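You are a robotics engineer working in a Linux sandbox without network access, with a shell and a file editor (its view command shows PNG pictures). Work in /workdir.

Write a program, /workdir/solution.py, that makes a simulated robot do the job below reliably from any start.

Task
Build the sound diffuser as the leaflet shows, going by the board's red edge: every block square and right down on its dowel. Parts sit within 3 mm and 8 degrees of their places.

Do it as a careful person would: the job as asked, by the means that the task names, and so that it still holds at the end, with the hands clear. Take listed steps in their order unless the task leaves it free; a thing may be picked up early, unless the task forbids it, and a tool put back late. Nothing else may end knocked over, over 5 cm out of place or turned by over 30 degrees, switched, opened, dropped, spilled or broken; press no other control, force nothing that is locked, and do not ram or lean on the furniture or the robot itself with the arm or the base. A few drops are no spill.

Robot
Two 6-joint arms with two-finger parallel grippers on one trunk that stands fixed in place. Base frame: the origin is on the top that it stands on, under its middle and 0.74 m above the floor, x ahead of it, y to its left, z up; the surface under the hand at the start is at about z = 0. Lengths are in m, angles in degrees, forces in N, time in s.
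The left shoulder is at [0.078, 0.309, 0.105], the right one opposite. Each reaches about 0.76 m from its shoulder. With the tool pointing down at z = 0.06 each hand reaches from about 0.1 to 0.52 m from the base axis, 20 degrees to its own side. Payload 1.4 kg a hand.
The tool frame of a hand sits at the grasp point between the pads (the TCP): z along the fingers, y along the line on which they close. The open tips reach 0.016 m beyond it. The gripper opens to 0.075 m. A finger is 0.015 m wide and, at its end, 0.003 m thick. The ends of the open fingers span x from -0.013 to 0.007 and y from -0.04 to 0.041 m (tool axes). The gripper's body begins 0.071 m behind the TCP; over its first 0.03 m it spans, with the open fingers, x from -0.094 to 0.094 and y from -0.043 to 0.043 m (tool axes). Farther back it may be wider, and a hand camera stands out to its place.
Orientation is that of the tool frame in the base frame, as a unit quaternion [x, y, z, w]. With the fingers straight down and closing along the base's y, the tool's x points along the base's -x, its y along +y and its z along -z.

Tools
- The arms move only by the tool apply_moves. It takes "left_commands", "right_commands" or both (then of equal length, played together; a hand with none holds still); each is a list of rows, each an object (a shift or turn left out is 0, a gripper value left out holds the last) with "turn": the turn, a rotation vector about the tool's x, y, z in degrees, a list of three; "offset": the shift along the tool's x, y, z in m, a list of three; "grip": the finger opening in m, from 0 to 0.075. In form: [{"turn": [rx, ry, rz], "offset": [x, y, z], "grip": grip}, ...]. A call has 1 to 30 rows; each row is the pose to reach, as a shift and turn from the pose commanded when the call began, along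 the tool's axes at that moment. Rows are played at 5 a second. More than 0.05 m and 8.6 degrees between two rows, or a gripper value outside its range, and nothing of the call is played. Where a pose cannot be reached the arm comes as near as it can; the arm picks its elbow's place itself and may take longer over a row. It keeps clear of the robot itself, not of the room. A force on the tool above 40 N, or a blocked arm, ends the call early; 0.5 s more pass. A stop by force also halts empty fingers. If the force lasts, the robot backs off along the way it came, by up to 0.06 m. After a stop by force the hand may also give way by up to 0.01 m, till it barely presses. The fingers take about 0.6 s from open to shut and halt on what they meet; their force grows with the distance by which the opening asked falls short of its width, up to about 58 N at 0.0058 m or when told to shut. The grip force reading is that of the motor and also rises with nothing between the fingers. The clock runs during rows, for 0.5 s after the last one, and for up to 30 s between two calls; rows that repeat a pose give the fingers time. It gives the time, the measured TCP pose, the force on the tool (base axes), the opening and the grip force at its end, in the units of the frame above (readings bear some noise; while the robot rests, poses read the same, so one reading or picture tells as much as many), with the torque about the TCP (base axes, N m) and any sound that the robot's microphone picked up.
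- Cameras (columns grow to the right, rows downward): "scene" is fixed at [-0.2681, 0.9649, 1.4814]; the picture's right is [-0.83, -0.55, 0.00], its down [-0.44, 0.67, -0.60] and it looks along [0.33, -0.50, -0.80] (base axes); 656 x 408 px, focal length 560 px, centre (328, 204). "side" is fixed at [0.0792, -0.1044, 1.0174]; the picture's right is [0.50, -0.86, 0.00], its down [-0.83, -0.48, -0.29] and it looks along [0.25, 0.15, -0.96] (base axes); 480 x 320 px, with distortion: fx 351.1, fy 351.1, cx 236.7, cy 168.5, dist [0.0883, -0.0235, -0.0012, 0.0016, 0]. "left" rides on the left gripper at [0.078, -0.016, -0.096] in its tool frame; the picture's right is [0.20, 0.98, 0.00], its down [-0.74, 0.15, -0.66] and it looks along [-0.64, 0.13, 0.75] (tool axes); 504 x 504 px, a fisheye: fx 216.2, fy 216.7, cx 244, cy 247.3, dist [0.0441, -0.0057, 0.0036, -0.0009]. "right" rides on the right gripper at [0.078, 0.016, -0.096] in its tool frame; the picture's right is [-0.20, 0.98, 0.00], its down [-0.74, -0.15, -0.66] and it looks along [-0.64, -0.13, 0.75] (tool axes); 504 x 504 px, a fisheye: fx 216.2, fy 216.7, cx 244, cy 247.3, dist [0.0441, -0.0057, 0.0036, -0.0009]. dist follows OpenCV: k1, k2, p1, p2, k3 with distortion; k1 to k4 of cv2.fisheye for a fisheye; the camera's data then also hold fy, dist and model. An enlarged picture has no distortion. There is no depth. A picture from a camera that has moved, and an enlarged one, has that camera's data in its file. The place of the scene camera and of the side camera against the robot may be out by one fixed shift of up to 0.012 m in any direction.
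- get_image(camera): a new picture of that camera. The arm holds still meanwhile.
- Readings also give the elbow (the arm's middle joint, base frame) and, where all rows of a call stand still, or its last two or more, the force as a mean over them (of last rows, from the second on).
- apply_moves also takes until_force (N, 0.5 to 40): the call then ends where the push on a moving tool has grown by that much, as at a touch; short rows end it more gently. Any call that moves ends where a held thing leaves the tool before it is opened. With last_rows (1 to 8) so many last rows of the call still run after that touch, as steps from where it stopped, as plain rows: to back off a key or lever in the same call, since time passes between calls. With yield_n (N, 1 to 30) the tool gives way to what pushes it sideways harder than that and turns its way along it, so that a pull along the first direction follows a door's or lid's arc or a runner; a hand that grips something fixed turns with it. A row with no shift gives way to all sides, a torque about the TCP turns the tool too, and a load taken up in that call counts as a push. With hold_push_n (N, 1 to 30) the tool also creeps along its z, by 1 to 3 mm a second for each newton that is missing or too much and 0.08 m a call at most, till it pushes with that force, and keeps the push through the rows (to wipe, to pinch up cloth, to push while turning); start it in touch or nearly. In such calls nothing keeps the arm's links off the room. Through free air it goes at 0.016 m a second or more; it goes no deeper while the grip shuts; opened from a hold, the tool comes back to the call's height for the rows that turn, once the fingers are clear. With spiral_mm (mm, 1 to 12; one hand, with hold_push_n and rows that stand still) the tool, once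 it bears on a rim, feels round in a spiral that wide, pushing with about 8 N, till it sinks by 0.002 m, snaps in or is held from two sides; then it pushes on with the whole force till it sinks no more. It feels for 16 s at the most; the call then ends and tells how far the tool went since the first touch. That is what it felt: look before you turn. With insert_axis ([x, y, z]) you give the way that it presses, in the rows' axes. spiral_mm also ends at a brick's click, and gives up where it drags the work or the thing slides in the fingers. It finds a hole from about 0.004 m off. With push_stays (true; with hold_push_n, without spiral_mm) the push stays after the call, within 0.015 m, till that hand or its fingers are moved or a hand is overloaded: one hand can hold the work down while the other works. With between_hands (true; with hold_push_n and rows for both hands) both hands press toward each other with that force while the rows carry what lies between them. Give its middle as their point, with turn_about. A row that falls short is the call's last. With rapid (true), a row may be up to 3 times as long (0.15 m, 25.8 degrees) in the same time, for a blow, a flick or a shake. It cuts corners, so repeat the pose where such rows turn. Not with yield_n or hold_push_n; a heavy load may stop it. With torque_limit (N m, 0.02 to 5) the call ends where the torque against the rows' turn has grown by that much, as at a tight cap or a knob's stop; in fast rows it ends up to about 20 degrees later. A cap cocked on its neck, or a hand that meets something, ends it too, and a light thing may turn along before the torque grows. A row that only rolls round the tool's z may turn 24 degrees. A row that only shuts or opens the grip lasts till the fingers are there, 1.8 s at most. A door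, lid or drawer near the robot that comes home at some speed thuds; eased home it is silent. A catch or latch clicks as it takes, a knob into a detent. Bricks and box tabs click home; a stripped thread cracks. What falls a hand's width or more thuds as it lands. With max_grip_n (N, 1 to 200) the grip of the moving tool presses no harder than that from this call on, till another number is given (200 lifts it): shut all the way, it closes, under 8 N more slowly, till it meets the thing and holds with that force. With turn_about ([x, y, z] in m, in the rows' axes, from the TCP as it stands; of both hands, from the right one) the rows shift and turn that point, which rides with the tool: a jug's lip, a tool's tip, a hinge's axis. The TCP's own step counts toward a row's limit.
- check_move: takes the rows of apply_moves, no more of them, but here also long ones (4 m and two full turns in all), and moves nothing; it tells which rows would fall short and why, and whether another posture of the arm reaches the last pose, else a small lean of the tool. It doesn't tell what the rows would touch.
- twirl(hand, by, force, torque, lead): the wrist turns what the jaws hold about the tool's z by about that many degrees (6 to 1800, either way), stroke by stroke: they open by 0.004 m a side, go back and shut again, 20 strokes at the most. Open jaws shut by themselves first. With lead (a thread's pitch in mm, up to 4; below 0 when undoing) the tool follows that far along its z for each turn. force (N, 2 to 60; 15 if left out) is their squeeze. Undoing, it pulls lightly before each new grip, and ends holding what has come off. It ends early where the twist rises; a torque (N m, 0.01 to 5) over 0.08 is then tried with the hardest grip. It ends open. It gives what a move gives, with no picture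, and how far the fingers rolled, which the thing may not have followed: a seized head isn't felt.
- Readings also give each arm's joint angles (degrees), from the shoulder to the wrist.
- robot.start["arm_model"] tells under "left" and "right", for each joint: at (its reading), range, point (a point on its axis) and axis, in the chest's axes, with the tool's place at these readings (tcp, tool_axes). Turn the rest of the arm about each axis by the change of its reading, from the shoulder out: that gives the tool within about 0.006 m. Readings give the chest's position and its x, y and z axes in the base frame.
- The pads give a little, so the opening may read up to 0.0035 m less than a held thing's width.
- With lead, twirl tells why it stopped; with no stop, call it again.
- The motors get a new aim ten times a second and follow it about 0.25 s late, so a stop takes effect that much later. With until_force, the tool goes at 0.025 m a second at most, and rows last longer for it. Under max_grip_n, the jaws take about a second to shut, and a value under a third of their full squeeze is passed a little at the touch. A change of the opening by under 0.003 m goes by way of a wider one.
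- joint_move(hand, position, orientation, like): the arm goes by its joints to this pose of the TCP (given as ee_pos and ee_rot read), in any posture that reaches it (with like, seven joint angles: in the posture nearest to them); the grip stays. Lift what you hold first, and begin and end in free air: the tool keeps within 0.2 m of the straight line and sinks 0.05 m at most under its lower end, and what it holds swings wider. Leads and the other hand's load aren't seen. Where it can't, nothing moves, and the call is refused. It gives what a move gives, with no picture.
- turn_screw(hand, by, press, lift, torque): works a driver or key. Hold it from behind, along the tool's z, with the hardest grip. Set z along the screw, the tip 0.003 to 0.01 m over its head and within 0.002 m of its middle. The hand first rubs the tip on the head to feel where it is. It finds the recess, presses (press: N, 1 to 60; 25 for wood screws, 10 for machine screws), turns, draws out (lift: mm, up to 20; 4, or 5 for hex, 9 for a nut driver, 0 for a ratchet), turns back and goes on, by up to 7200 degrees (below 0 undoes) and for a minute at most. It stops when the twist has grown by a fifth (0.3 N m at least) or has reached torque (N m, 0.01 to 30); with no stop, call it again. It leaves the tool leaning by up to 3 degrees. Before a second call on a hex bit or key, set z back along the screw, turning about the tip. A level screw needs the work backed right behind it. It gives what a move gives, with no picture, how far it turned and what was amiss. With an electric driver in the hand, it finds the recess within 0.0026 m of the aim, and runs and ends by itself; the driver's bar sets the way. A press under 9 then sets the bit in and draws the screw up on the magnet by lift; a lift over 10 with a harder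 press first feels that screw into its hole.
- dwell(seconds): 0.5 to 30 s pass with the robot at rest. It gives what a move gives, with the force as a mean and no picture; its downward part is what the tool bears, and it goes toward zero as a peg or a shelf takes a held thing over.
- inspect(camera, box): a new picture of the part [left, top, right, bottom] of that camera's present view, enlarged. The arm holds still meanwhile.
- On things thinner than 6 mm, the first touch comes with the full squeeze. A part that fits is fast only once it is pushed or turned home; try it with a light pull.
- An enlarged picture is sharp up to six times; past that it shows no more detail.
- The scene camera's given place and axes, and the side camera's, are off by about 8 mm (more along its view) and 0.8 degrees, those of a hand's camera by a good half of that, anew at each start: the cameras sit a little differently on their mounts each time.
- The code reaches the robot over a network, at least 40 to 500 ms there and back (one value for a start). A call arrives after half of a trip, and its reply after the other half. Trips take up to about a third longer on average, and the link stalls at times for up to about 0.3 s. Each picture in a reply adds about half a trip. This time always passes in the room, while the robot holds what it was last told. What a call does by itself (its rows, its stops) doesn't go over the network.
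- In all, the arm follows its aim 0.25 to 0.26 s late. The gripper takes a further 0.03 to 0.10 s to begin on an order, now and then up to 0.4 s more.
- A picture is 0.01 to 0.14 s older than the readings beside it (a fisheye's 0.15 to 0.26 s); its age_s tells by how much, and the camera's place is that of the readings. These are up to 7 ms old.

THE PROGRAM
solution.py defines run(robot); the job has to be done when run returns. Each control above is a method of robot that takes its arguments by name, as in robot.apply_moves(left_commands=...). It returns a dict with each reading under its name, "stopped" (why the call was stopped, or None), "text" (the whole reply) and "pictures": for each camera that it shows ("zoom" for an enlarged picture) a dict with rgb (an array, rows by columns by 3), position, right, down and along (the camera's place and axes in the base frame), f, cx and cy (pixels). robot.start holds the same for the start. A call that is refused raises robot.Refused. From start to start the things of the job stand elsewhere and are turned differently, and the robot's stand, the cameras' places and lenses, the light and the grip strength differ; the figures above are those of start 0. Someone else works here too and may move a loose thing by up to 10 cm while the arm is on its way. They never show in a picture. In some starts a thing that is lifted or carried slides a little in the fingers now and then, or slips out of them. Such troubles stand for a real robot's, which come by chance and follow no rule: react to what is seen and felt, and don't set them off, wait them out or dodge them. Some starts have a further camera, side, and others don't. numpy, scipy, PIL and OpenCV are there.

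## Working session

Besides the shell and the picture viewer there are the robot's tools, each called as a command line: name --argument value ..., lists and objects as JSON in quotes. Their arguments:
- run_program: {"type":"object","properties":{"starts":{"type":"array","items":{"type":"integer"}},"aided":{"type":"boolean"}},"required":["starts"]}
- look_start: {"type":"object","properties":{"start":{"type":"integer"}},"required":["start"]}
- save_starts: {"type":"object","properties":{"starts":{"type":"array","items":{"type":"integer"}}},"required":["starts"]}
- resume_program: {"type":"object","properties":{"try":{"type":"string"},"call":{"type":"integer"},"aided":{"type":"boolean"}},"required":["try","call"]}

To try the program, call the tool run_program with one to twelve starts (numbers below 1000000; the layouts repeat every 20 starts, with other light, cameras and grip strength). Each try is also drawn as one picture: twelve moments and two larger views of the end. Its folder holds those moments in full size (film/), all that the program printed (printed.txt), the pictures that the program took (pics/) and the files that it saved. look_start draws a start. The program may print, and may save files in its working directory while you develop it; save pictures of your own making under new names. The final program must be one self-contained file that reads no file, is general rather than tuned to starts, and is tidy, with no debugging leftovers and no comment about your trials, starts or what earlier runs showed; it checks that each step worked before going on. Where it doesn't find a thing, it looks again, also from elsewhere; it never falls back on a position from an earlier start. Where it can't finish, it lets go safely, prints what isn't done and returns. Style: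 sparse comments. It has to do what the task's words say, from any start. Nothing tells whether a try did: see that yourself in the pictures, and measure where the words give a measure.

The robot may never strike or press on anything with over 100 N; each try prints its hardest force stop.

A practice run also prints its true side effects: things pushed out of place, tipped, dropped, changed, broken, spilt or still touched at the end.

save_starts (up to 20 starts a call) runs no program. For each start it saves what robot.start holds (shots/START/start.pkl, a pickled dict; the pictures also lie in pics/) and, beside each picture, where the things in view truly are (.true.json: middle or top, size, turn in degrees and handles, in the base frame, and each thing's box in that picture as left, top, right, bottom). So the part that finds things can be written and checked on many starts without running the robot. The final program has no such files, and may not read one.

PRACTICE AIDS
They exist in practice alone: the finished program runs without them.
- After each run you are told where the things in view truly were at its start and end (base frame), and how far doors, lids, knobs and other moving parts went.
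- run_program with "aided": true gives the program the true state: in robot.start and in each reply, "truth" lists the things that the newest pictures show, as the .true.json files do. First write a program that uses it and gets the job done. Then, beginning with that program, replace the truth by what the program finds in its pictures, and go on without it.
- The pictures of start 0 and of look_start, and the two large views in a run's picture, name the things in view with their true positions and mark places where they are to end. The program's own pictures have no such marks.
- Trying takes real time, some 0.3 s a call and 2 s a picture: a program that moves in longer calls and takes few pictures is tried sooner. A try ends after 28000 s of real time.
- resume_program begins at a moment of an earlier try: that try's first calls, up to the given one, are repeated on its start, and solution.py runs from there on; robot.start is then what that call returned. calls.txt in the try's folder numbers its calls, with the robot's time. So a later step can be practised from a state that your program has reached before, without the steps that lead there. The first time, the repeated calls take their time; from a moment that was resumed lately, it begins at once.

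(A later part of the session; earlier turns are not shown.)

```bash
cd /workdir; cat src/2_vision.py
```

```text
# ---------------------------------------------------------------- pictures

def ramp(x, zero, one):
    return np.clip((x - zero) / (one - zero), 0, 1)


def sample(image, uv):
    flat = np.nan_to_num(uv).reshape(-1, 2).astype(np.float32)
    count = len(flat)
    padded = np.zeros((count // 1024 + 1, 1024, 2), np.float32)
    padded.reshape(-1, 2)[:count] = flat
    out = cv2.remap(image, padded, None, cv2.INTER_LINEAR, borderMode=cv2.BORDER_CONSTANT)
    return out.reshape(-1, *image.shape[2:])[:count].reshape(*uv.shape[:-1], *image.shape[2:])


class View:
    """A picture with its lens, its pose T, and the mask of pixels that show the room."""

    def __init__(self, picture, balance=(1, 1, 1)):
        self.rgb = picture["rgb"].astype(np.float32)
        self.size = np.array(self.rgb.shape[1::-1])
        self.focal = np.array([picture["f"], picture.get("fy", picture["f"])])
        self.centre = np.array([picture["cx"], picture["cy"]]) - 0.5
        self.lens = picture.get("model")
        self.dist = [float(k) for k in picture.get("dist", ())]
        u, _, vt = np.linalg.svd(np.c_[picture["right"], picture["down"], picture["along"]])
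        self.T = self.read_T = pose(u @ vt, picture["position"])
        self.free = np.zeros(self.rgb.shape[:2], np.float32)
        self.free[2:-2, 2:-2] = 1
        if self.lens == "fisheye":
            rows, cols = np.indices(self.free.shape)
            self.free[np.hypot(cols - self.centre[0], rows - self.centre[1]) > 0.49 * self.size[0]] = 0
        self.set_balance(balance)
        self._ridges = None

    def set_balance(self, balance):
        """Makes a map, 0 to 1, for each paint: black, orange, green, bare wood and red."""
        self.smooth = cv2.GaussianBlur(self.rgb, (0, 0), 1.0) * np.float32(balance) + 4
        r, g, b = np.moveaxis(np.log(self.smooth), 2, 0)
        warm, yellow = r - g, g - b
        level = self.smooth.max(2) / np.percentile(self.smooth.max(2)[self.free > 0], 75)
        # Hue tells little in the dark, and black paint looks grey where it glares.
        lit = 1 / (1 + 22 / self.smooth[..., 1])
        grey = ramp(lit * np.abs(warm - 0.04), 0.22, 0.12) * ramp(lit * np.abs(yellow - 0.05), 0.28, 0.17)
        self.paint = [
            grey * np.maximum(ramp(level, 0.85, 0.5), 0.3),
            ramp(warm, 0.36, 0.48) * ramp(yellow - 0.3 * warm, 0.0, 0.15),
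            ramp(-warm, 0.08, 0.2) * ramp(yellow - warm, 0.3, 0.5) * ramp(yellow, 0.03, 0.15),
            ramp(warm, 0.0, 0.08) * ramp(warm, 0.5, 0.38) * ramp(yellow - 0.6 * warm, 0.11, 0.2),
            ramp(warm, 0.45, 0.65) * ramp(yellow - 0.3 * warm, 0.15, 0.0)]

    @property
    def eye(self):
        return self.T[:3, 3]

    def to_pixels(self, X):
        x, y, z, k = X[..., 0], X[..., 1], X[..., 2], self.dist
        if self.lens == "fisheye":
            r = np.sqrt(x * x + y * y) + 1e-9
            t = np.minimum(np.arctan2(r, z), 1.55)
            s = t * t
            gain = t * (1 + s * (k[0] + s * (k[1] + s * (k[2] + s * k[3])))) / r
        else:
            gain = 1 / np.maximum(z, 1e-4)
            if k:
                s = np.minimum((x * x + y * y) * gain * gain, 2)
                gain = gain * (1 + s * (k[0] + s * k[1]))
        return np.stack([x * gain * float(self.focal[0]) + float(self.centre[0]),
                         y * gain * float(self.focal[1]) + float(self.centre[1])], -1)

    def project(self, points):
        return self.to_pixels(apply(inv(self.T), points))

    def rays(self, uv):
        """Directions in the room of a fisheye's pixels."""
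        d = (np.asarray(uv) - self.centre) / self.focal
        angles = np.linspace(0, 1.55, 60)
        radii = (self.to_pixels(np.c_[np.sin(angles), 0 * angles, np.cos(angles)]) - self.centre)[:, 0] / self.focal[0]
        angle = np.interp(norm(d), radii, angles)[..., None]
        return np.concatenate([np.sin(angle) * unit(d), np.cos(angle)], -1) @ self.T[:3, :3].T

    def depth(self, obstacles):
        """How far each pixel sees before it meets the hand or an obstacle."""
        depth = self.free * 10
        for box in obstacles:
            inside = cv2.fillConvexPoly(np.zeros(depth.shape, np.uint8), self.outline(box.lattice()), 1)
            rows, cols = np.nonzero(cv2.dilate(inside, np.ones((7, 7))))
            reach = box.entry(self.eye, self.rays(np.c_[cols, rows]), 0.001)
            depth[rows, cols] = np.minimum(depth[rows, cols], reach)
        return depth

    def shows(self, points, obstacles=(), grow=0.001):
        seen = sample(self.free, self.project(points)) > 0.9
        for box in obstacles:
            seen &= box.entry(self.eye, points - self.eye, grow) > 1
        return seen

    def outline(self, points):
        """Picture outline of the convex body with these corners."""
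        steps = np.linspace(0, 1, 7)[:, None, None, None]
        dense = (points[:, None] * steps + points[None] * (1 - steps)).reshape(-1, 3)
        return cv2.convexHull(np.clip(self.project(dense), -5000, 5000).round().astype(np.int32))

    def slope(self):
        image = np.sqrt(self.smooth + 12)
        return np.sqrt(sum((cv2.Sobel(image, cv2.CV_32F, 1 - d, d, scale=1 / 8) ** 2).sum(2) for d in (0, 1)))

    def ridges(self):
        """Edge strength, 0 to 1, for eight directions of an edge."""
        if self._ridges is None:
            image = np.sqrt(self.smooth + 12)
            gx, gy = (cv2.Sobel(image, cv2.CV_32F, 1 - d, d, scale=1 / 8) for d in (0, 1))
            xx, xy, yy = (cv2.GaussianBlur(m.sum(2), (0, 0), 0.7) for m in (gx * gx, gx * gy, gy * gy))
            around = cv2.dilate(np.sqrt(xx + yy), np.ones((5, 5)))
            maps = []
            for a in np.arange(8) * np.pi / 8:
                c, s = float(np.cos(a)), float(np.sin(a))
                across = np.sqrt(np.abs(xx * s * s - 2 * xy * s * c + yy * c * c))
                along = np.sqrt(np.abs(xx * c * c + 2 * xy * s * c + yy * s * s))
                maps.append(np.clip(1.25 * (across - along) / (around + 0.07), 0, 1))
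            self._ridges = np.array(maps, np.float16)
        return self._ridges

    def edges_near(self, uv, normal, paint, reach):
        """The three likeliest edges across each point, with the given paint behind them: offsets and weights."""
        steps = np.arange(-reach - 3, reach + 3.1, 0.5)
        line = uv[:, None] + normal[:, None] * steps[:, None]
        tangent = (normal[:, ::-1] * [1, -1])[:, None]
        profile = sum(sample(self.rgb, line + t * tangent) for t in (-1.8, -0.6, 0.6, 1.8)) / 4
        jump = norm(profile[:, 4:] + profile[:, 3:-1] - profile[:, 1:-3] - profile[:, :-4])[:, 3:-3] / 2
        before, here, after = jump[:, :-2], jump[:, 1:-1], jump[:, 2:]
        offset = steps[6:-6] + 0.5 * np.clip((before - after) / (2 * (before - 2 * here + after) - 1e-6), -1, 1)
        behind = np.ones(here.shape)
        for p in set(paint) - {-1}:
            behind[paint == p] = sample(self.paint[p], line[paint == p, 1:-11])
        strength = (here / (3 + 0.06 * profile.mean(2)[:, 6:-6])) ** 2
        weight = strength / (1 + strength) * np.sqrt(here / (here.max(1, keepdims=True) + 1e-6))
        weight *= (here >= before) * (here > after) * (0.1 + 0.9 * behind) * sample(self.free, line[:, 6:-6])
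        best = np.argsort(-weight, 1)[:, :3]
        return np.take_along_axis(offset, best, 1), np.take_along_axis(weight, best, 1)


# ---------------------------------------------------------------- fitting models to edges

def edge_marks(view, T, a, b, inward, paint):
    """Marks along an edge, one to a row: place, direction, way into the face (all in the room), paint."""
    a, b = apply(T, [a, b])
    count = int(np.clip(norm(b - a) / norm((a + b) / 2 - view.eye) * view.focal[0] / 4
                        * norm(np.cross(unit(b - a), unit(a - view.eye))), 2, 40))
    t = 0.05 + 0.9 * (np.arange(count)[:, None] + 0.5) / count
    return np.c_[a + t * (b - a), np.tile(np.r_[unit(b - a), T[:3, :3] @ inward, paint], (count, 1))]


def box_marks(view, T, half, paint, feet=True):
    eye = apply(inv(T), view.eye)
    axes, marks = np.eye(3), [np.zeros((0, 10))]
    for (i, j, k), si, sj in itertools.product(((0, 1, 2), (0, 2, 1), (1, 2, 0)), (-1, 1), (-1, 1)):
        if j == 2 and sj < 0 and not feet:
            continue
        middle = si * half[i] * axes[i] + sj * half[j] * axes[j]
        u, v = si * eye[i] - half[i], sj * eye[j] - half[j]
        pixels = view.focal[0] * np.hypot(u, v) / norm(eye - middle)
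        width_i = pixels * (np.arctan2(u, v) - np.arctan2(u, v + 2 * half[j])) if u > 0 else 0
        width_j = pixels * (np.arctan2(v, u) - np.arctan2(v, u + 2 * half[i])) if v > 0 else 0
        if max(width_i, width_j) < 3 or 0.4 < min(width_i, width_j) < 3:
            continue
        inward = -sj * axes[j] if width_i > width_j else -si * axes[i]
        share = 0.5 if min(u, v) > 0 else float(abs(u) > abs(v))
        middle -= CHAMFER * (share * si * axes[i] + (1 - share) * sj * axes[j])
        marks.append(edge_marks(view, T, middle - half[k] * axes[k], middle + half[k] * axes[k], inward, paint))
    return np.vstack(marks)


def board_marks(view, T, bare_cells):
    x, y, z = BOARD_HALF[0], BOARD_HALF[1], BOARD_TOP
    marks = [edge_marks(view, T, (-x, y, z), (x, y, z), (0, -1, 0), WOOD),
             edge_marks(view, T, (-x, -y, z), (x, -y, z), (0, 1, 0), RED),
             edge_marks(view, T, (-x, STRIP - y, z), (x, STRIP - y, z), (0, -1, 0), RED)]
    for s in (-1, 1):
        marks.append(edge_marks(view, T, (s * x, STRIP - y, z), (s * x, y, z), (-s, 0, 0), WOOD))
        marks.append(edge_marks(view, T, (s * x, -y, z), (s * x, STRIP - y, z), (-s, 0, 0), RED))
    up = T[:3, 2]
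    for cell in bare_cells:
        foot = apply(T, CELLS[cell])
        sight = foot - view.eye
        if abs(unit(sight) @ up) < 0.9 and DOWEL_RADIUS * view.focal[0] > 2.5 * norm(sight):
            side = unit(np.cross(sight, up))
            marks += [np.r_[foot + s * DOWEL_RADIUS * side + 0.005 * up, up, -s * side, -1][None] for s in (-1, 1)]
    return np.vstack(marks)


def unhidden(view, marks, obstacles, grow=0.001):
    return marks[view.shows(marks[:, :3], obstacles, grow)]


class Fit:
    """Moves a model, whose pose T has the covariance cov, till its marks lie on edges in the views."""

    def __init__(self, views, marks_of, T, cov, reaches=(8, 4, 2)):
        prior = np.linalg.inv(cov)
        self.T, self.cov, self.twist, self.support, self.count = T, cov, np.zeros(6), 0.0, 0
        for reach in reaches:
            parts = [self._measure(view, marks_of(view, self.T), reach) for view in views]
            parts = [part for part in parts if part]
            if not parts:
                self.support, self.count = 0.0, 0
                return
            J, offset, weight = (np.concatenate(column) for column in zip(*parts))
            step = np.zeros(6)
            for sigma in np.geomspace(reach * 0.6, max(0.45, reach * 0.15), 8):
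                share = weight * np.exp(-0.5 * ((offset - (J @ step)[:, None]) / sigma) ** 2)
                share /= share.sum(1, keepdims=True) + 0.15
                information = J.T @ (J * share.sum(1)[:, None]) + prior
                step = np.linalg.solve(information, J.T @ (share * offset).sum(1) - prior @ self.twist)
            self.T = self.T @ from_twist(step)
            self.twist = to_twist(inv(T) @ self.T)
            self.cov = np.linalg.inv(information)
            self.count = len(J)
            self.support = ramp((weight * (np.abs(offset - (J @ step)[:, None]) < 1)).max(1), 0.1, 0.4).mean()

    def _measure(self, view, marks, reach):
        if not len(marks):
            return None
        points = marks[:, :3]
        uv = view.project(points)
        slope = np.stack([view.project(points + 1e-5 * axis) - uv for axis in np.eye(3)], -1) / 1e-5
        normal = unit(np.einsum("nij,nj->ni", slope, marks[:, 3:6]))[:, ::-1] * [1, -1]
        pull = np.einsum("ni,nij->nj", normal, slope)
        outward = np.where((pull * marks[:, 6:9]).sum(1) > 0, -1, 1)[:, None]
        pull = pull * outward @ self.T[:3, :3]
        J = np.c_[pull, np.cross(apply(inv(self.T), points), pull)]
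        return (J, *view.edges_near(uv, normal * outward, marks[:, 9].astype(int), reach))


# ---------------------------------------------------------------- searching

def grid(low, high, step, z):
    x, y = np.meshgrid(np.arange(low[0], high[0], step), np.arange(low[1], high[1], step))
    return np.stack([x, y, np.full_like(x, z)], -1)


def find_bare_board(view):
    """Best match of a wooden rectangle with a red long edge: (score, pose)."""
    step = 0.004
    plane = grid((-0.1, -0.7), (0.8, 0.8), step, BOARD_TOP)
    uv = view.project(plane)
    wood, red = sample(view.paint[WOOD] * view.free, uv), sample(view.paint[RED] * view.free, uv)
    red = cv2.dilate(red, np.ones((3, 3)))
    local = grid((-0.2, -0.2), (0.201, 0.201), step, 0)
    best = (0.0, None)
    for yaw in np.arange(0, 360, 4) * DEG:
        x, y, _ = np.moveaxis(local @ rot_z(yaw), 2, 0)
        out = np.maximum(np.abs(x) - BOARD_HALF[0], np.abs(y) - BOARD_HALF[1])
        strip = (out < 0) & (y < STRIP - BOARD_HALF[1])
        top, rim = (out < 0) & ~strip, (out > 0) & (out < 0.025)
        score = (np.maximum(cv2.filter2D(wood, -1, top / top.sum() - 0.7 * rim / rim.sum()), 0)
                 * cv2.filter2D(red, -1, strip / strip.sum()))
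        if score.max() > best[0]:
            best = (float(score.max()), pose(rot_z(yaw), plane.reshape(-1, 3)[score.argmax()] * [1, 1, 0]))
    return best


def fit_bare_board(view, T, cov, reaches):
    return Fit([view], lambda v, P: unhidden(v, board_marks(v, P, CELLS), ()), T, cov, reaches)


def moved_poses(view, T, marks, count=6):
    """The shifts and turns on the table of a model at T that best fit the paint beside its marks."""
    marks = marks[marks[:, 9] >= 0]
    marks = marks[::len(marks) // 120 + 1]
    tried = poses([rot_z(a * DEG) @ T[:3, :3] for a in range(-33, 34, 3)],
                  T[:3, 3] + grid((-0.12, -0.12), (0.121, 0.121), 0.005, 0).reshape(-1, 3))
    seen = (inv(view.T) @ tried).astype(np.float32)
    score = np.zeros(len(tried))
    for paint, (step, weight) in itertools.product(set(marks[:, 9]), ((0.005, 1.0), (-0.005, -0.6))):
        own = marks[marks[:, 9] == paint]
        points = apply(inv(T), own[:, :3] + step * own[:, 6:9]).astype(np.float32)
        uv = view.to_pixels(points @ seen[:, :3, :3].transpose(0, 2, 1) + seen[:, None, :3, 3])
        score += weight * sample((view.paint[int(paint)] - 0.4) * view.free, uv).sum(1) / np.sqrt(len(own))
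    return tried[np.argsort(-score)[:count]]


def pose_evidence(view, depth, kind, tried):
    """For a block at each pose: sums of edge match, edge weight, paint match and paint weight."""
    half, axes = block_half(kind), np.eye(3)
    seen = (inv(view.T) @ tried).astype(np.float32)
    turns, middles = seen[:, :3, :3], seen[:, :3, 3]
    eye = -np.einsum("nij,ni->nj", turns, middles)
    ridges, total = view.ridges(), np.zeros((4, len(tried)))

    def pixels(chosen, points):
        X = np.tensordot(turns[chosen], np.float32(points), (2, 1)).transpose(0, 2, 1) + middles[chosen, None]
        uv = view.to_pixels(X)
        cols, rows = np.moveaxis(np.clip(uv + 0.5, 0, view.size - 1).astype(np.int32), 2, 0)
        return uv, rows, cols, norm(X) < depth[rows, cols]

    along = np.array([-0.75, -0.25, 0.25, 0.75])[:, None]
    for (i, j, k), si, sj in itertools.product(((0, 1, 2), (0, 2, 1), (1, 2, 0)), (-1, 1), (-1, 1)):
        chosen = (si * eye[:, i] > half[i]) | (sj * eye[:, j] > half[j])
        middle = si * half[i] * axes[i] + sj * half[j] * axes[j]
        uv, rows, cols, shown = pixels(chosen, middle + along * half[k] * axes[k])
        run = uv[:, -1] - uv[:, 0]
        way = np.round(np.arctan2(run[:, 1], run[:, 0]) * 8 / np.pi).astype(int) % 8
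        weight = shown * (np.minimum(norm(run) / 20, 1) * np.where(tried[chosen, 2, :3] @ middle < -0.01, 0.5, 1))[:, None]
        total[:2, chosen] += (ridges[way[:, None], rows, cols] * weight).sum(1), weight.sum(1)
    for (i, j, k), s in itertools.product(((0, 1, 2), (1, 2, 0), (2, 0, 1)), (-1, 1)):
        facing = (s * eye[:, i] - half[i]) / norm(eye)
        chosen = facing > 0.15
        spots = ((0, 0), (-0.7, -0.7), (-0.7, 0.7), (0.7, -0.7), (0.7, 0.7))
        _, rows, cols, shown = pixels(chosen, [half * (s * axes[i] + a * axes[j] + b * axes[k]) for a, b in spots])
        weight = shown * (facing[chosen] / norm(eye[chosen]))[:, None]
        total[2:, chosen] += (view.paint[kind][rows, cols] * weight).sum(1), weight.sum(1)
    return total


class Judge:
    """Scores poses of a block, 0 to 1, by the edges and the paint in some views."""

    def __init__(self, views, obstacles):
        self.obstacles = obstacles
        self.depths = {view: view.depth(obstacles) for view in views}
        self.views = views

    def scores(self, kind, tried):
        edge, edge_weight, paint, paint_weight = sum(pose_evidence(v, self.depths[v], kind, tried) for v in self.views)
        return edge / (edge_weight + 3) * np.sqrt(paint / (paint_weight + 1))

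    def best(self, kind, tried):
        scores = self.scores(kind, tried)
        return float(scores.max()), tried[scores.argmax()]

    def fit(self, kind, T, cov, reaches=(3, 2)):
        return fit_block(self.views, kind, T, cov, self.obstacles, reaches)

    def standing(self, kind, middle, radius):
        """The best upright block within the radius of a point: (score, fit)."""
        places = middle + grid((-radius, -radius), (radius + 1e-4, radius + 1e-4), 0.003, 0).reshape(-1, 3)
        _, T = self.best(kind, poses([rot_z(a * DEG) for a in range(0, 90, 9)], places))
        turns = [T[:3, :3] @ rot_z(a * DEG) for a in (-6, -3, 0, 3, 6)]
        score, T = self.best(kind, poses(turns, Box(T, (0.0024, 0.0024, 0.0036)).lattice((5, 5, 5))))
        return score, self.fit(kind, T, spread(2, (0.4, 0.4, 4)))

    def anyhow(self, kind, point, radius):
        """The best block, turned any way, within the radius of a point: (score, fit), if there is its paint."""
        step = 0.005
        space = np.array([grid(point - radius, point + radius, step, z) for z in np.arange(0.005, 0.2, step)])
        paint, weight = 0, 0.2
        for view in self.views:
            uv = view.project(space)
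            shown = norm(space - view.eye) < sample(self.depths[view], uv)
            paint, weight = paint + shown * sample(view.paint[kind], uv), weight + shown
        fill = uniform_filter(paint / weight * (weight > 2), 5) * (space[..., 2] > 0.012)
        if fill.max() < 0.35:
            return 0.0, None
        rng, count = np.random.default_rng(0), 40000
        chance = np.exp(14 * fill.ravel()) * (fill.ravel() > 0.6 * fill.max())
        tried = poses([np.eye(3)], space.reshape(-1, 3)[rng.choice(fill.size, count, p=chance / chance.sum())])
        angles = rng.uniform(0, 360, (count, 3))
        angles[::2, 1:] = rng.choice((0, 90, 90), (count // 2, 2))
        tried[:, :3, :3] = Rotation.from_euler("ZYZ", angles, degrees=True).as_matrix()
        scores = self.scores(kind, tried)
        for kept, size in zip(np.geomspace(400, 10, 10).astype(int), np.geomspace(1, 0.12, 10)):
            moves = poses([np.eye(3)], rng.normal(0, 0.003 * size, (30, 3)))
            moves[:, :3, :3] = Rotation.from_rotvec(rng.normal(0, 8 * DEG * size, (30, 3))).as_matrix()
            moves[0] = np.eye(4)
            family = tried[np.argsort(-scores)[:kept], None] @ moves
            scores = self.scores(kind, family.reshape(-1, 4, 4)).reshape(kept, -1)
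            scores *= family[..., 2, 3] - np.abs(family[..., 2, :3]) @ block_half(kind) > -0.006
            tried, scores = family[np.arange(kept), scores.argmax(1)], scores.max(1)
        return float(scores.max()), self.fit(kind, tried[scores.argmax()], spread(2, 3))


def fit_block(views, kind, T, cov, obstacles, reaches=(6, 3, 2)):
    def marks(view, P):
        return unhidden(view, box_marks(view, P, block_half(kind), kind), obstacles, 0.002)

    return Fit(views, marks, T, cov, reaches)


def hole_at_top(views, block, obstacles):
    """Above 0 where the block's ends, as far as they are seen, tell that the hole is at its +z end."""
    circle = np.array([rot_z(a)[:, 0] for a in np.arange(16) * np.pi / 8])
    vote = 0.0
    for view, end in itertools.product(views, (-1, 1)):
        middles = grid((-0.003, -0.003), (0.0031, 0.0031), 0.001, end * block.half[2]).reshape(-1, 1, 3)
        inner, outer = (apply(block.T, middles + circle * radius) for radius in (0.0025, 0.007))
        sight = view.eye - inner.mean((0, 1))
        facing = end * unit(sight) @ block.T[:3, 2]
        if facing > 0.38 and view.shows(outer.reshape(-1, 3), obstacles).all():
            dark, light = (np.log(sample(view.smooth, view.project(ring)).sum(-1)) for ring in (inner, outer))
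            step = np.percentile(light - dark, 25, axis=1).max()
            print("    hole", end, round(step, 2), round(facing, 2), round(norm(sight), 2))  # DBG
            vote += end * np.clip(step / (0.09 + 0.2 * abs(block.T[2, 2])) - 1, -1, 2) * facing * 0.15 / norm(sight)
    return vote


def nearest_views(views, point, obstacles, count):
    probes = point + grid((-0.012, -0.012), (0.013, 0.013), 0.012, 0).reshape(-1, 3)
    worth = [view.shows(probes, obstacles).mean() * -unit(point - view.eye)[2] / norm(point - view.eye)
             for view in views]
    return [views[i] for i in np.argsort(worth)[::-1][:count] if worth[i] > 0.4]


def standing_candidates(views, kind, low, high):
    """Places where the paint in the views fits an upright block of this kind, best first."""
    step, fill, weight = 0.005, 0, 1e-3
    for view in views:
        for share, z in ((1.0, HEIGHTS[kind]), (0.5, HEIGHTS[kind] / 2), (0.5, 0.008)):
            plane = grid(low, high, step, z)
            uv = view.project(plane)
            w = share * sample(view.free, uv) * ramp(norm(plane - view.eye), 0.65, 0.3) ** 2
            fill, weight = fill + w * sample(view.paint[kind], uv), weight + w
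    fill = cv2.blur(fill / (weight + 0.05), (7, 7))
    places = []
    while fill.max() > 0.4 and len(places) < 40:
        row, col = np.unravel_index(fill.argmax(), fill.shape)
        places.append(plane[row, col, :2])
        cv2.circle(fill, (int(col), int(row)), 6, 0, -1)
    return places


def clutter(views, blocks, board, low, high):
    """Points on the table where the views show edges, as of a tray's rim, or that they do not show."""
    plane = grid(low, high, 0.003, 0.005)
    edges, weight = 0, 1e-6
    for view in views:
        slope, uv, distance = view.slope(), view.project(plane), norm(plane - view.eye)
        sharp = slope > max(0.22, 3 * np.median(slope[view.free > 0]))
        w = (distance < sample(view.depth(blocks + [board]), uv)) * ramp(distance, 0.6, 0.25) ** 2
        edges, weight = edges + w * sample(cv2.dilate(np.float32(sharp), np.ones((3, 3))), uv), weight + w
    points = plane[(edges > 0.5 * weight) | (weight < 0.02)]
    between = [Post((a.middle + b.middle) / 2, 0.018, 0.1) for a, b in itertools.combinations(blocks, 2)
               if norm((a.middle - b.middle)[:2]) < 0.115]
    points = points[np.min([thing.distance(points) for thing in blocks + between + [board]], 0) > 0.012]
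    return np.vstack([points, points + [0, 0, 0.005]])


# ---------------------------------------------------------------- the leaflet

def sheet_boxes(view):
    """Picture boxes round the large patches of white paper, largest first."""
    level = view.smooth.min(2) * (view.smooth[..., 0] > 0.95 * view.smooth[..., 2]) * view.free
    white = (level > 0.72 * np.percentile(level, 99)) & (level > 0.7 * view.smooth.max(2))
    white = cv2.morphologyEx(white.astype(np.uint8), cv2.MORPH_CLOSE, np.ones((5, 5)))
    stats = cv2.connectedComponentsWithStats(white)[2][1:]
    return [(x, y, x + w, y + h) for x, y, w, h, area in stats[np.argsort(-stats[:, 4])[:2]] if area > 1500]


def tiles(view, threshold):
    """Even-coloured parallelograms in a picture: their middles and their two sides."""
    even = cv2.morphologyEx((view.slope() < threshold).astype(np.uint8), cv2.MORPH_OPEN, np.ones((3, 3)))
    found = []
    for contour in cv2.findContours(even, cv2.RETR_LIST, cv2.CHAIN_APPROX_NONE)[0]:
        area = -cv2.contourArea(contour, True)
        hull = cv2.convexHull(contour)
        quad = cv2.approxPolyDP(hull, 0.06 * cv2.arcLength(hull, True), True)[:, 0].astype(float)
        if 40 < area < 8000 and len(quad) == 4 and area > 0.8 * cv2.contourArea(hull):
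            m = cv2.moments(hull)
            sides = np.array([quad[1] - quad[0] + quad[2] - quad[3], quad[3] - quad[0] + quad[2] - quad[1]]) / 2
            sides *= np.sqrt(area / max(abs(np.linalg.det(sides)), 1))
            found.append((np.array([m["m10"], m["m01"]]) / m["m00"], sides + 6 * unit(sides)))
    return found


def map_points(H, points):
    return cv2.perspectiveTransform(np.float64(points).reshape(1, -1, 2), H)[0]


def grow_lattice(middles, seed, sides):
    """Homography from (column, row) of a six by three lattice of tiles to the picture."""
    H = np.vstack([np.c_[sides.T, seed], [0, 0, 1]])
    for radius in (1, 2, 3, 5, 6):
        if H is None or abs(np.linalg.det(H)) < 1e-6:
            return None
        place = map_points(np.linalg.inv(H), middles)
        index = place.round()
        on = (np.abs(place - index).max(1) < (0.3 if radius < 3 else 0.17)) & (np.abs(index).max(1) <= radius)
        if on.sum() < 4 or np.ptp(index[on], axis=0).min() < 1:
            return None
        if on.sum() < 12:
            H = np.vstack([np.linalg.lstsq(np.c_[index[on], np.ones(on.sum())], middles[on], rcond=None)[0].T,
                           [0, 0, 1]])
        else:
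            H = cv2.findHomography(index[on], middles[on])[0]
    index = index[on] - index[on].min(0)
    if len(index) < 15 or sorted(index.max(0)) != [2, 5]:
        return None
    return cv2.findHomography(index[:, ::1 if index[:, 0].max() == 5 else -1].copy(), middles[on])[0]


def read_plan(view):
    """The leaflet's view from above: kinds by cell, rows counted from the red edge, and its homography."""
    patch = grid((-0.25, -0.25), (0.26, 0.26), 0.125, 0).reshape(-1, 3)[:, :2]
    margin = grid((0, -1.6), (5, -0.6), 0.05, 0).reshape(-1, 3)[:, :2]
    flip_rows, flip_columns = np.array([[1, 0, 0], [0, -1, 2], [0, 0, 1]]), np.array([[-1, 0, 5], [0, 1, 0], [0, 0, 1]])
    for threshold in (0.2, 0.3, 0.13, 0.4):
        found = tiles(view, threshold)
        middles = np.array([middle for middle, _ in found])
        for seed, sides in found:
            H = grow_lattice(middles, seed, sides)
            if H is None:
                continue
            red = [sample(view.paint[RED], map_points(G, margin)).mean() for G in (H, H @ flip_rows)]
            if max(red) < 0.05 or min(red) > 0.3 * max(red):
                continue
            H = H @ flip_rows if red[1] > red[0] else H
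            o, x, y = map_points(H, [(0, 0), (1, 0), (0, 1)])
            H = H @ flip_columns if np.linalg.det([x - o, y - o]) > 0 else H
            colours = {cell: np.median(sample(view.smooth, map_points(H, patch + cell)), 0) for cell in CELLS}
            brightest = max(colour[0] for colour in colours.values())
            plan = {}
            for cell, (r, g, b) in colours.items():
                plan[cell] = (LONG if g > 1.2 * r else MEDIUM if r > 1.42 * g
                              else TALL if r > 0.6 * brightest else SHORT)
            if len(set(plan.values())) == 4:
                return plan, H
    return None, None




def leaflet_box(view, H):
    """Where the leaflet stands, from the plan on it."""
    cells = np.array(list(CELLS), float)
    K = np.array([[view.focal[0], 0, view.centre[0]], [0, view.focal[1], view.centre[1]], [0, 0, 1]])
    _, turns, shifts, _ = cv2.solvePnPGeneric(np.c_[cells * PLAN_CELL, np.zeros(len(cells))], map_points(H, cells), K,
                                              None, flags=cv2.SOLVEPNP_IPPE)
    T = min((view.T @ from_twist(np.r_[shift.ravel(), turn.ravel()]) for turn, shift in zip(turns, shifts)),
            key=lambda P: norm(view.project(apply(P, np.c_[cells * PLAN_CELL, np.zeros(len(cells))]))
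                               - map_points(H, cells)).mean() + abs(P[2, 0]))
    return Box(T @ pose(p=(-0.079, 0.105, -0.03)), (0.23, 0.17, 0.036))
```

run_program --starts '[100,101,102,103,104,105]'

```text
start 100: the program ran to its end; ended at 729 s after 370 calls; force stops 0; side effects: none; picture: runs/021_start100/film.png
truly, at the start (base frame, m): diffuser board middle [0.317, 0.164, 0.018], turned -93.0 degrees; short diffuser block middle [0.299, 0.539, 0.019], turned 174.0 degrees; short diffuser block middle [0.292, -0.077, 0.019], turned -92.0 degrees; short diffuser block middle [0.284, 0.445, 0.019], turned -94.0 degrees; short diffuser block middle [0.294, -0.153, 0.019], turned -93.0 degrees; short diffuser block middle [0.288, 0.372, 0.019], turned -87.0 degrees; medium diffuser block middle [0.292, -0.226, 0.032], turned -91.0 degrees; medium diffuser block middle [0.357, 0.517, 0.032], turned -90.0 degrees; medium diffuser block middle [0.358, -0.084, 0.032], turned -166.0 degrees; medium diffuser block middle [0.36, 0.444, 0.032], turned -92.0 degrees; long diffuser block middle [0.368, -0.154, 0.044], turned -95.0 degrees; long diffuser block middle [0.357, 0.371, 0.044], turned -90.0 degrees; long diffuser block middle [0.378, -0.248, 0.044], turned 80.0 degrees; long diffuser block middle [0.431, 0.517, 0.044], turned -93.0 degrees; tall diffuser block middle [0.44, -0.081, 0.057], turned -88.0 degrees; tall diffuser block middle [0.431, 0.446, 0.057], turned -88.0 degrees
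truly, at the end (base frame, m): diffuser board middle [0.317, 0.164, 0.018], turned -93.0 degrees; short diffuser block middle [0.322, 0.144, 0.036], turned 177.0 degrees; short diffuser block middle [0.287, 0.268, 0.036], turned -93.0 degrees; short diffuser block middle [0.365, 0.182, 0.036], turned -94.0 degrees; short diffuser block middle [0.279, 0.105, 0.036], turned -3.0 degrees; short diffuser block middle [0.326, 0.226, 0.036], turned -93.0 degrees; medium diffuser block middle [0.318, 0.061, 0.049], turned -3.0 degrees; medium diffuser block middle [0.361, 0.101, 0.049], turned -93.0 degrees; medium diffuser block middle [0.369, 0.264, 0.049], turned -93.0 degrees; medium diffuser block middle [0.283, 0.187, 0.049], turned -93.0 degrees; long diffuser block middle [0.363, 0.142, 0.061], turned -4.0 degrees; long diffuser block middle [0.324, 0.184, 0.061], turned -93.0 degrees; long diffuser block middle [0.277, 0.064, 0.061], turned 87.0 degrees; long diffuser block middle [0.285, 0.227, 0.061], turned -93.0 degrees; tall diffuser block middle [0.32, 0.103, 0.074], turned -3.0 degrees; tall diffuser block middle [0.367, 0.223, 0.074], turned -93.0 degrees

start 101: the program ran to its end; ended at 584 s after 367 calls; force stops 0; side effects: none; picture: runs/021_start101/film.png
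truly, at the start (base frame, m): diffuser board middle [0.291, 0.2, 0.018], turned -80.0 degrees; short diffuser block middle [0.237, 0.567, 0.019], turned -90.0 degrees; short diffuser block middle [0.219, -0.029, 0.019], turned -92.0 degrees; short diffuser block middle [0.234, 0.495, 0.019], turned -94.0 degrees; short diffuser block middle [0.221, -0.105, 0.019], turned -93.0 degrees; short diffuser block middle [0.238, 0.422, 0.019], turned -87.0 degrees; medium diffuser block middle [0.219, -0.178, 0.032], turned -91.0 degrees; medium diffuser block middle [0.307, 0.567, 0.032], turned -90.0 degrees; medium diffuser block middle [0.296, -0.031, 0.032], turned -94.0 degrees; medium diffuser block middle [0.31, 0.494, 0.032], turned -92.0 degrees; long diffuser block middle [0.295, -0.106, 0.044], turned -95.0 degrees; long diffuser block middle [0.307, 0.421, 0.044], turned -90.0 degrees; long diffuser block middle [0.291, -0.177, 0.044], turned -92.0 degrees; long diffuser block middle [0.381, 0.567, 0.044], turned -93.0 degrees; tall diffuser block middle [0.367, -0.033, 0.057], turned -88.0 degrees; tall diffuser block middle [0.381, 0.496, 0.057], turned -88.0 degrees
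truly, at the end (base frame, m): diffuser board middle [0.291, 0.2, 0.018], turned -80.0 degrees; short diffuser block middle [0.238, 0.295, 0.036], turned 100.0 degrees; short diffuser block middle [0.286, 0.262, 0.036], turned 11.0 degrees; short diffuser block middle [0.3, 0.181, 0.036], turned -170.0 degrees; short diffuser block middle [0.267, 0.133, 0.036], turned 11.0 degrees; short diffuser block middle [0.333, 0.229, 0.036], turned -80.0 degrees; medium diffuser block middle [0.315, 0.1, 0.049], turned 10.0 degrees; medium diffuser block middle [0.348, 0.148, 0.049], turned -79.0 degrees; medium diffuser block middle [0.319, 0.309, 0.049], turned -80.0 degrees; medium diffuser block middle [0.253, 0.214, 0.049], turned -79.0 degrees; long diffuser block middle [0.293, 0.221, 0.061], turned -80.0 degrees; long diffuser block middle [0.341, 0.188, 0.061], turned -80.0 degrees; long diffuser block middle [0.275, 0.093, 0.061], turned -80.0 degrees; long diffuser block middle [0.246, 0.254, 0.061], turned -79.0 degrees; tall diffuser block middle [0.26, 0.174, 0.074], turned -80.0 degrees; tall diffuser block middle [0.308, 0.141, 0.074], turned -80.0 degrees

start 102: the program ran to its end; ended at 671 s after 399 calls; force stops 0; side effects: none; picture: runs/021_start102/film.png
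truly, at the start (base frame, m): diffuser board middle [0.265, 0.16, 0.018], turned -83.0 degrees; short diffuser block middle [0.237, 0.567, 0.019], turned -90.0 degrees; short diffuser block middle [0.235, -0.075, 0.019], turned -90.0 degrees; short diffuser block middle [0.234, 0.495, 0.019], turned -94.0 degrees; short diffuser block middle [0.239, -0.151, 0.019], turned -91.0 degrees; short diffuser block middle [0.238, 0.422, 0.019], turned -87.0 degrees; medium diffuser block middle [0.239, -0.224, 0.032], turned -89.0 degrees; medium diffuser block middle [0.307, 0.567, 0.032], turned -90.0 degrees; medium diffuser block middle [0.311, -0.074, 0.032], turned -93.0 degrees; medium diffuser block middle [0.31, 0.494, 0.032], turned -92.0 degrees; long diffuser block middle [0.313, -0.149, 0.044], turned -93.0 degrees; long diffuser block middle [0.307, 0.421, 0.044], turned -90.0 degrees; long diffuser block middle [0.311, -0.221, 0.044], turned -90.0 degrees; long diffuser block middle [0.381, 0.567, 0.044], turned -93.0 degrees; tall diffuser block middle [0.383, -0.075, 0.057], turned -87.0 degrees; tall diffuser block middle [0.381, 0.496, 0.057], turned -88.0 degrees
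truly, at the end (base frame, m): diffuser board middle [0.265, 0.16, 0.018], turned -83.0 degrees; short diffuser block middle [0.218, 0.258, 0.036], turned 97.0 degrees; short diffuser block middle [0.264, 0.222, 0.036], turned 7.0 degrees; short diffuser block middle [0.273, 0.14, 0.036], turned -174.0 degrees; short diffuser block middle [0.237, 0.095, 0.036], turned 6.0 degrees; short diffuser block middle [0.309, 0.186, 0.036], turned -83.0 degrees; medium diffuser block middle [0.283, 0.059, 0.049], turned 7.0 degrees; medium diffuser block middle [0.319, 0.105, 0.049], turned -83.0 degrees; medium diffuser block middle [0.228, 0.176, 0.049], turned 7.0 degrees; medium diffuser block middle [0.3, 0.267, 0.049], turned -83.0 degrees; long diffuser block middle [0.314, 0.145, 0.061], turned 6.0 degrees; long diffuser block middle [0.268, 0.181, 0.061], turned -83.0 degrees; long diffuser block middle [0.242, 0.054, 0.061], turned -83.0 degrees; long diffuser block middle [0.223, 0.217, 0.061], turned -84.0 degrees; tall diffuser block middle [0.259, 0.262, 0.074], turned -84.0 degrees; tall diffuser block middle [0.278, 0.1, 0.074], turned -173.0 degrees

start 103: the program ran to its end; ended at 613 s after 383 calls; force stops 0; side effects: none; picture: runs/021_start103/film.png
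truly, at the start (base frame, m): diffuser board middle [0.359, 0.133, 0.018], turned 82.0 degrees; short diffuser block middle [0.287, 0.517, 0.019], turned -90.0 degrees; short diffuser block middle [0.283, -0.119, 0.019], turned -88.0 degrees; short diffuser block middle [0.284, 0.445, 0.019], turned -94.0 degrees; short diffuser block middle [0.289, -0.194, 0.019], turned -89.0 degrees; short diffuser block middle [0.288, 0.372, 0.019], turned -87.0 degrees; medium diffuser block middle [0.291, -0.267, 0.032], turned -87.0 degrees; medium diffuser block middle [0.357, 0.517, 0.032], turned -90.0 degrees; medium diffuser block middle [0.36, -0.115, 0.032], turned -91.0 degrees; medium diffuser block middle [0.36, 0.444, 0.032], turned -92.0 degrees; long diffuser block middle [0.354, -0.181, 0.044], turned 148.0 degrees; long diffuser block middle [0.357, 0.371, 0.044], turned -90.0 degrees; long diffuser block middle [0.364, -0.262, 0.044], turned -89.0 degrees; long diffuser block middle [0.431, 0.517, 0.044], turned -93.0 degrees; tall diffuser block middle [0.431, -0.114, 0.057], turned -85.0 degrees; tall diffuser block middle [0.431, 0.446, 0.057], turned -88.0 degrees
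truly, at the end (base frame, m): diffuser board middle [0.359, 0.133, 0.018], turned 82.0 degrees; short diffuser block middle [0.38, 0.027, 0.036], turned -98.0 degrees; short diffuser block middle [0.402, 0.189, 0.036], turned -8.0 degrees; short diffuser block middle [0.345, 0.073, 0.036], turned -98.0 degrees; short diffuser block middle [0.31, 0.119, 0.036], turned -8.0 degrees; short diffuser block middle [0.356, 0.154, 0.036], turned -98.0 degrees; medium diffuser block middle [0.299, 0.038, 0.049], turned -8.0 degrees; medium diffuser block middle [0.321, 0.2, 0.049], turned -97.0 degrees; medium diffuser block middle [0.391, 0.108, 0.049], turned -8.0 degrees; medium diffuser block middle [0.367, 0.235, 0.049], turned -98.0 degrees; long diffuser block middle [0.386, 0.067, 0.061], turned 172.0 degrees; long diffuser block middle [0.408, 0.23, 0.061], turned -97.0 degrees; long diffuser block middle [0.316, 0.16, 0.061], turned -8.0 degrees; long diffuser block middle [0.351, 0.114, 0.061], turned -97.0 degrees; tall diffuser block middle [0.362, 0.195, 0.074], turned -8.0 degrees; tall diffuser block middle [0.397, 0.149, 0.074], turned -98.0 degrees

start 104: the program ran to its end; ended at 658 s after 396 calls; force stops 0; side effects: none; picture: runs/021_start104/film.png
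truly, at the start (base frame, m): diffuser board middle [0.236, 0.143, 0.018], turned -87.0 degrees; short diffuser block middle [0.191, 0.53, 0.019], turned -10.0 degrees; short diffuser block middle [0.184, -0.071, 0.019], turned -91.0 degrees; short diffuser block middle [0.184, 0.445, 0.019], turned -94.0 degrees; short diffuser block middle [0.187, -0.147, 0.019], turned -92.0 degrees; short diffuser block middle [0.188, 0.372, 0.019], turned -87.0 degrees; medium diffuser block middle [0.186, -0.219, 0.032], turned -90.0 degrees; medium diffuser block middle [0.257, 0.517, 0.032], turned -90.0 degrees; medium diffuser block middle [0.261, -0.071, 0.032], turned -93.0 degrees; medium diffuser block middle [0.26, 0.444, 0.032], turned -92.0 degrees; long diffuser block middle [0.26, -0.147, 0.044], turned -94.0 degrees; long diffuser block middle [0.257, 0.371, 0.044], turned -90.0 degrees; long diffuser block middle [0.257, -0.209, 0.044], turned 38.0 degrees; long diffuser block middle [0.331, 0.517, 0.044], turned -93.0 degrees; tall diffuser block middle [0.332, -0.073, 0.057], turned -88.0 degrees; tall diffuser block middle [0.331, 0.446, 0.057], turned -88.0 degrees
truly, at the end (base frame, m): diffuser board middle [0.236, 0.143, 0.018], turned -87.0 degrees; short diffuser block middle [0.243, 0.123, 0.036], turned -177.0 degrees; short diffuser block middle [0.239, 0.204, 0.036], turned 3.0 degrees; short diffuser block middle [0.282, 0.165, 0.036], turned -177.0 degrees; short diffuser block middle [0.204, 0.08, 0.036], turned 3.0 degrees; short diffuser block middle [0.197, 0.244, 0.036], turned 92.0 degrees; medium diffuser block middle [0.247, 0.041, 0.049], turned 2.0 degrees; medium diffuser block middle [0.286, 0.084, 0.049], turned -177.0 degrees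; medium diffuser block middle [0.2, 0.162, 0.049], turned 2.0 degrees; medium diffuser block middle [0.278, 0.247, 0.049], turned -87.0 degrees; long diffuser block middle [0.206, 0.039, 0.061], turned -87.0 degrees; long diffuser block middle [0.241, 0.164, 0.061], turned -87.0 degrees; long diffuser block middle [0.284, 0.125, 0.061], turned 93.0 degrees; long diffuser block middle [0.199, 0.203, 0.061], turned -88.0 degrees; tall diffuser block middle [0.28, 0.206, 0.074], turned 3.0 degrees; tall diffuser block middle [0.237, 0.245, 0.074], turned -88.0 degrees

start 105: the program ran to its end; ended at 871 s after 432 calls; force stops 0; side effects: none; picture: runs/021_start105/film.png
truly, at the start (base frame, m): diffuser board middle [0.333, 0.176, 0.018], turned -74.0 degrees; short diffuser block middle [0.285, 0.567, 0.019], turned -90.0 degrees; short diffuser block middle [0.288, -0.053, 0.019], turned -1.0 degrees; short diffuser block middle [0.282, 0.495, 0.019], turned -93.0 degrees; short diffuser block middle [0.288, -0.14, 0.019], turned -89.0 degrees; short diffuser block middle [0.286, 0.422, 0.019], turned -87.0 degrees; medium diffuser block middle [0.291, -0.212, 0.032], turned -87.0 degrees; medium diffuser block middle [0.355, 0.568, 0.032], turned -89.0 degrees; medium diffuser block middle [0.358, -0.06, 0.032], turned -90.0 degrees; medium diffuser block middle [0.359, 0.495, 0.032], turned -92.0 degrees; long diffuser block middle [0.362, -0.135, 0.044], turned -91.0 degrees; long diffuser block middle [0.356, 0.422, 0.044], turned -90.0 degrees; long diffuser block middle [0.363, -0.206, 0.044], turned -88.0 degrees; long diffuser block middle [0.429, 0.567, 0.044], turned -93.0 degrees; tall diffuser block middle [0.429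, -0.057, 0.057], turned -84.0 degrees; tall diffuser block middle [0.429, 0.497, 0.057], turned -87.0 degrees
truly, at the end (base frame, m): diffuser board middle [0.333, 0.176, 0.018], turned -74.0 degrees; short diffuser block middle [0.316, 0.108, 0.036], turned 105.0 degrees; short diffuser block middle [0.271, 0.265, 0.036], turned 106.0 degrees; short diffuser block middle [0.372, 0.209, 0.036], turned -74.0 degrees; short diffuser block middle [0.344, 0.158, 0.036], turned -74.0 degrees; short diffuser block middle [0.322, 0.237, 0.036], turned -75.0 degrees; medium diffuser block middle [0.367, 0.079, 0.049], turned -75.0 degrees; medium diffuser block middle [0.395, 0.129, 0.049], turned -74.0 degrees; medium diffuser block middle [0.35, 0.288, 0.049], turned -74.0 degrees; medium diffuser block middle [0.294, 0.186, 0.049], turned -74.0 degrees; long diffuser block middle [0.333, 0.197, 0.061], turned 16.0 degrees; long diffuser block middle [0.384, 0.169, 0.061], turned -74.0 degrees; long diffuser block middle [0.327, 0.068, 0.061], turned -74.0 degrees; long diffuser block middle [0.283, 0.226, 0.061], turned -74.0 degrees; tall diffuser block middle [0.356, 0.119, 0.074], turned 16.0 degrees; tall diffuser block middle [0.305, 0.147, 0.074], turned -164.0 degrees
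```

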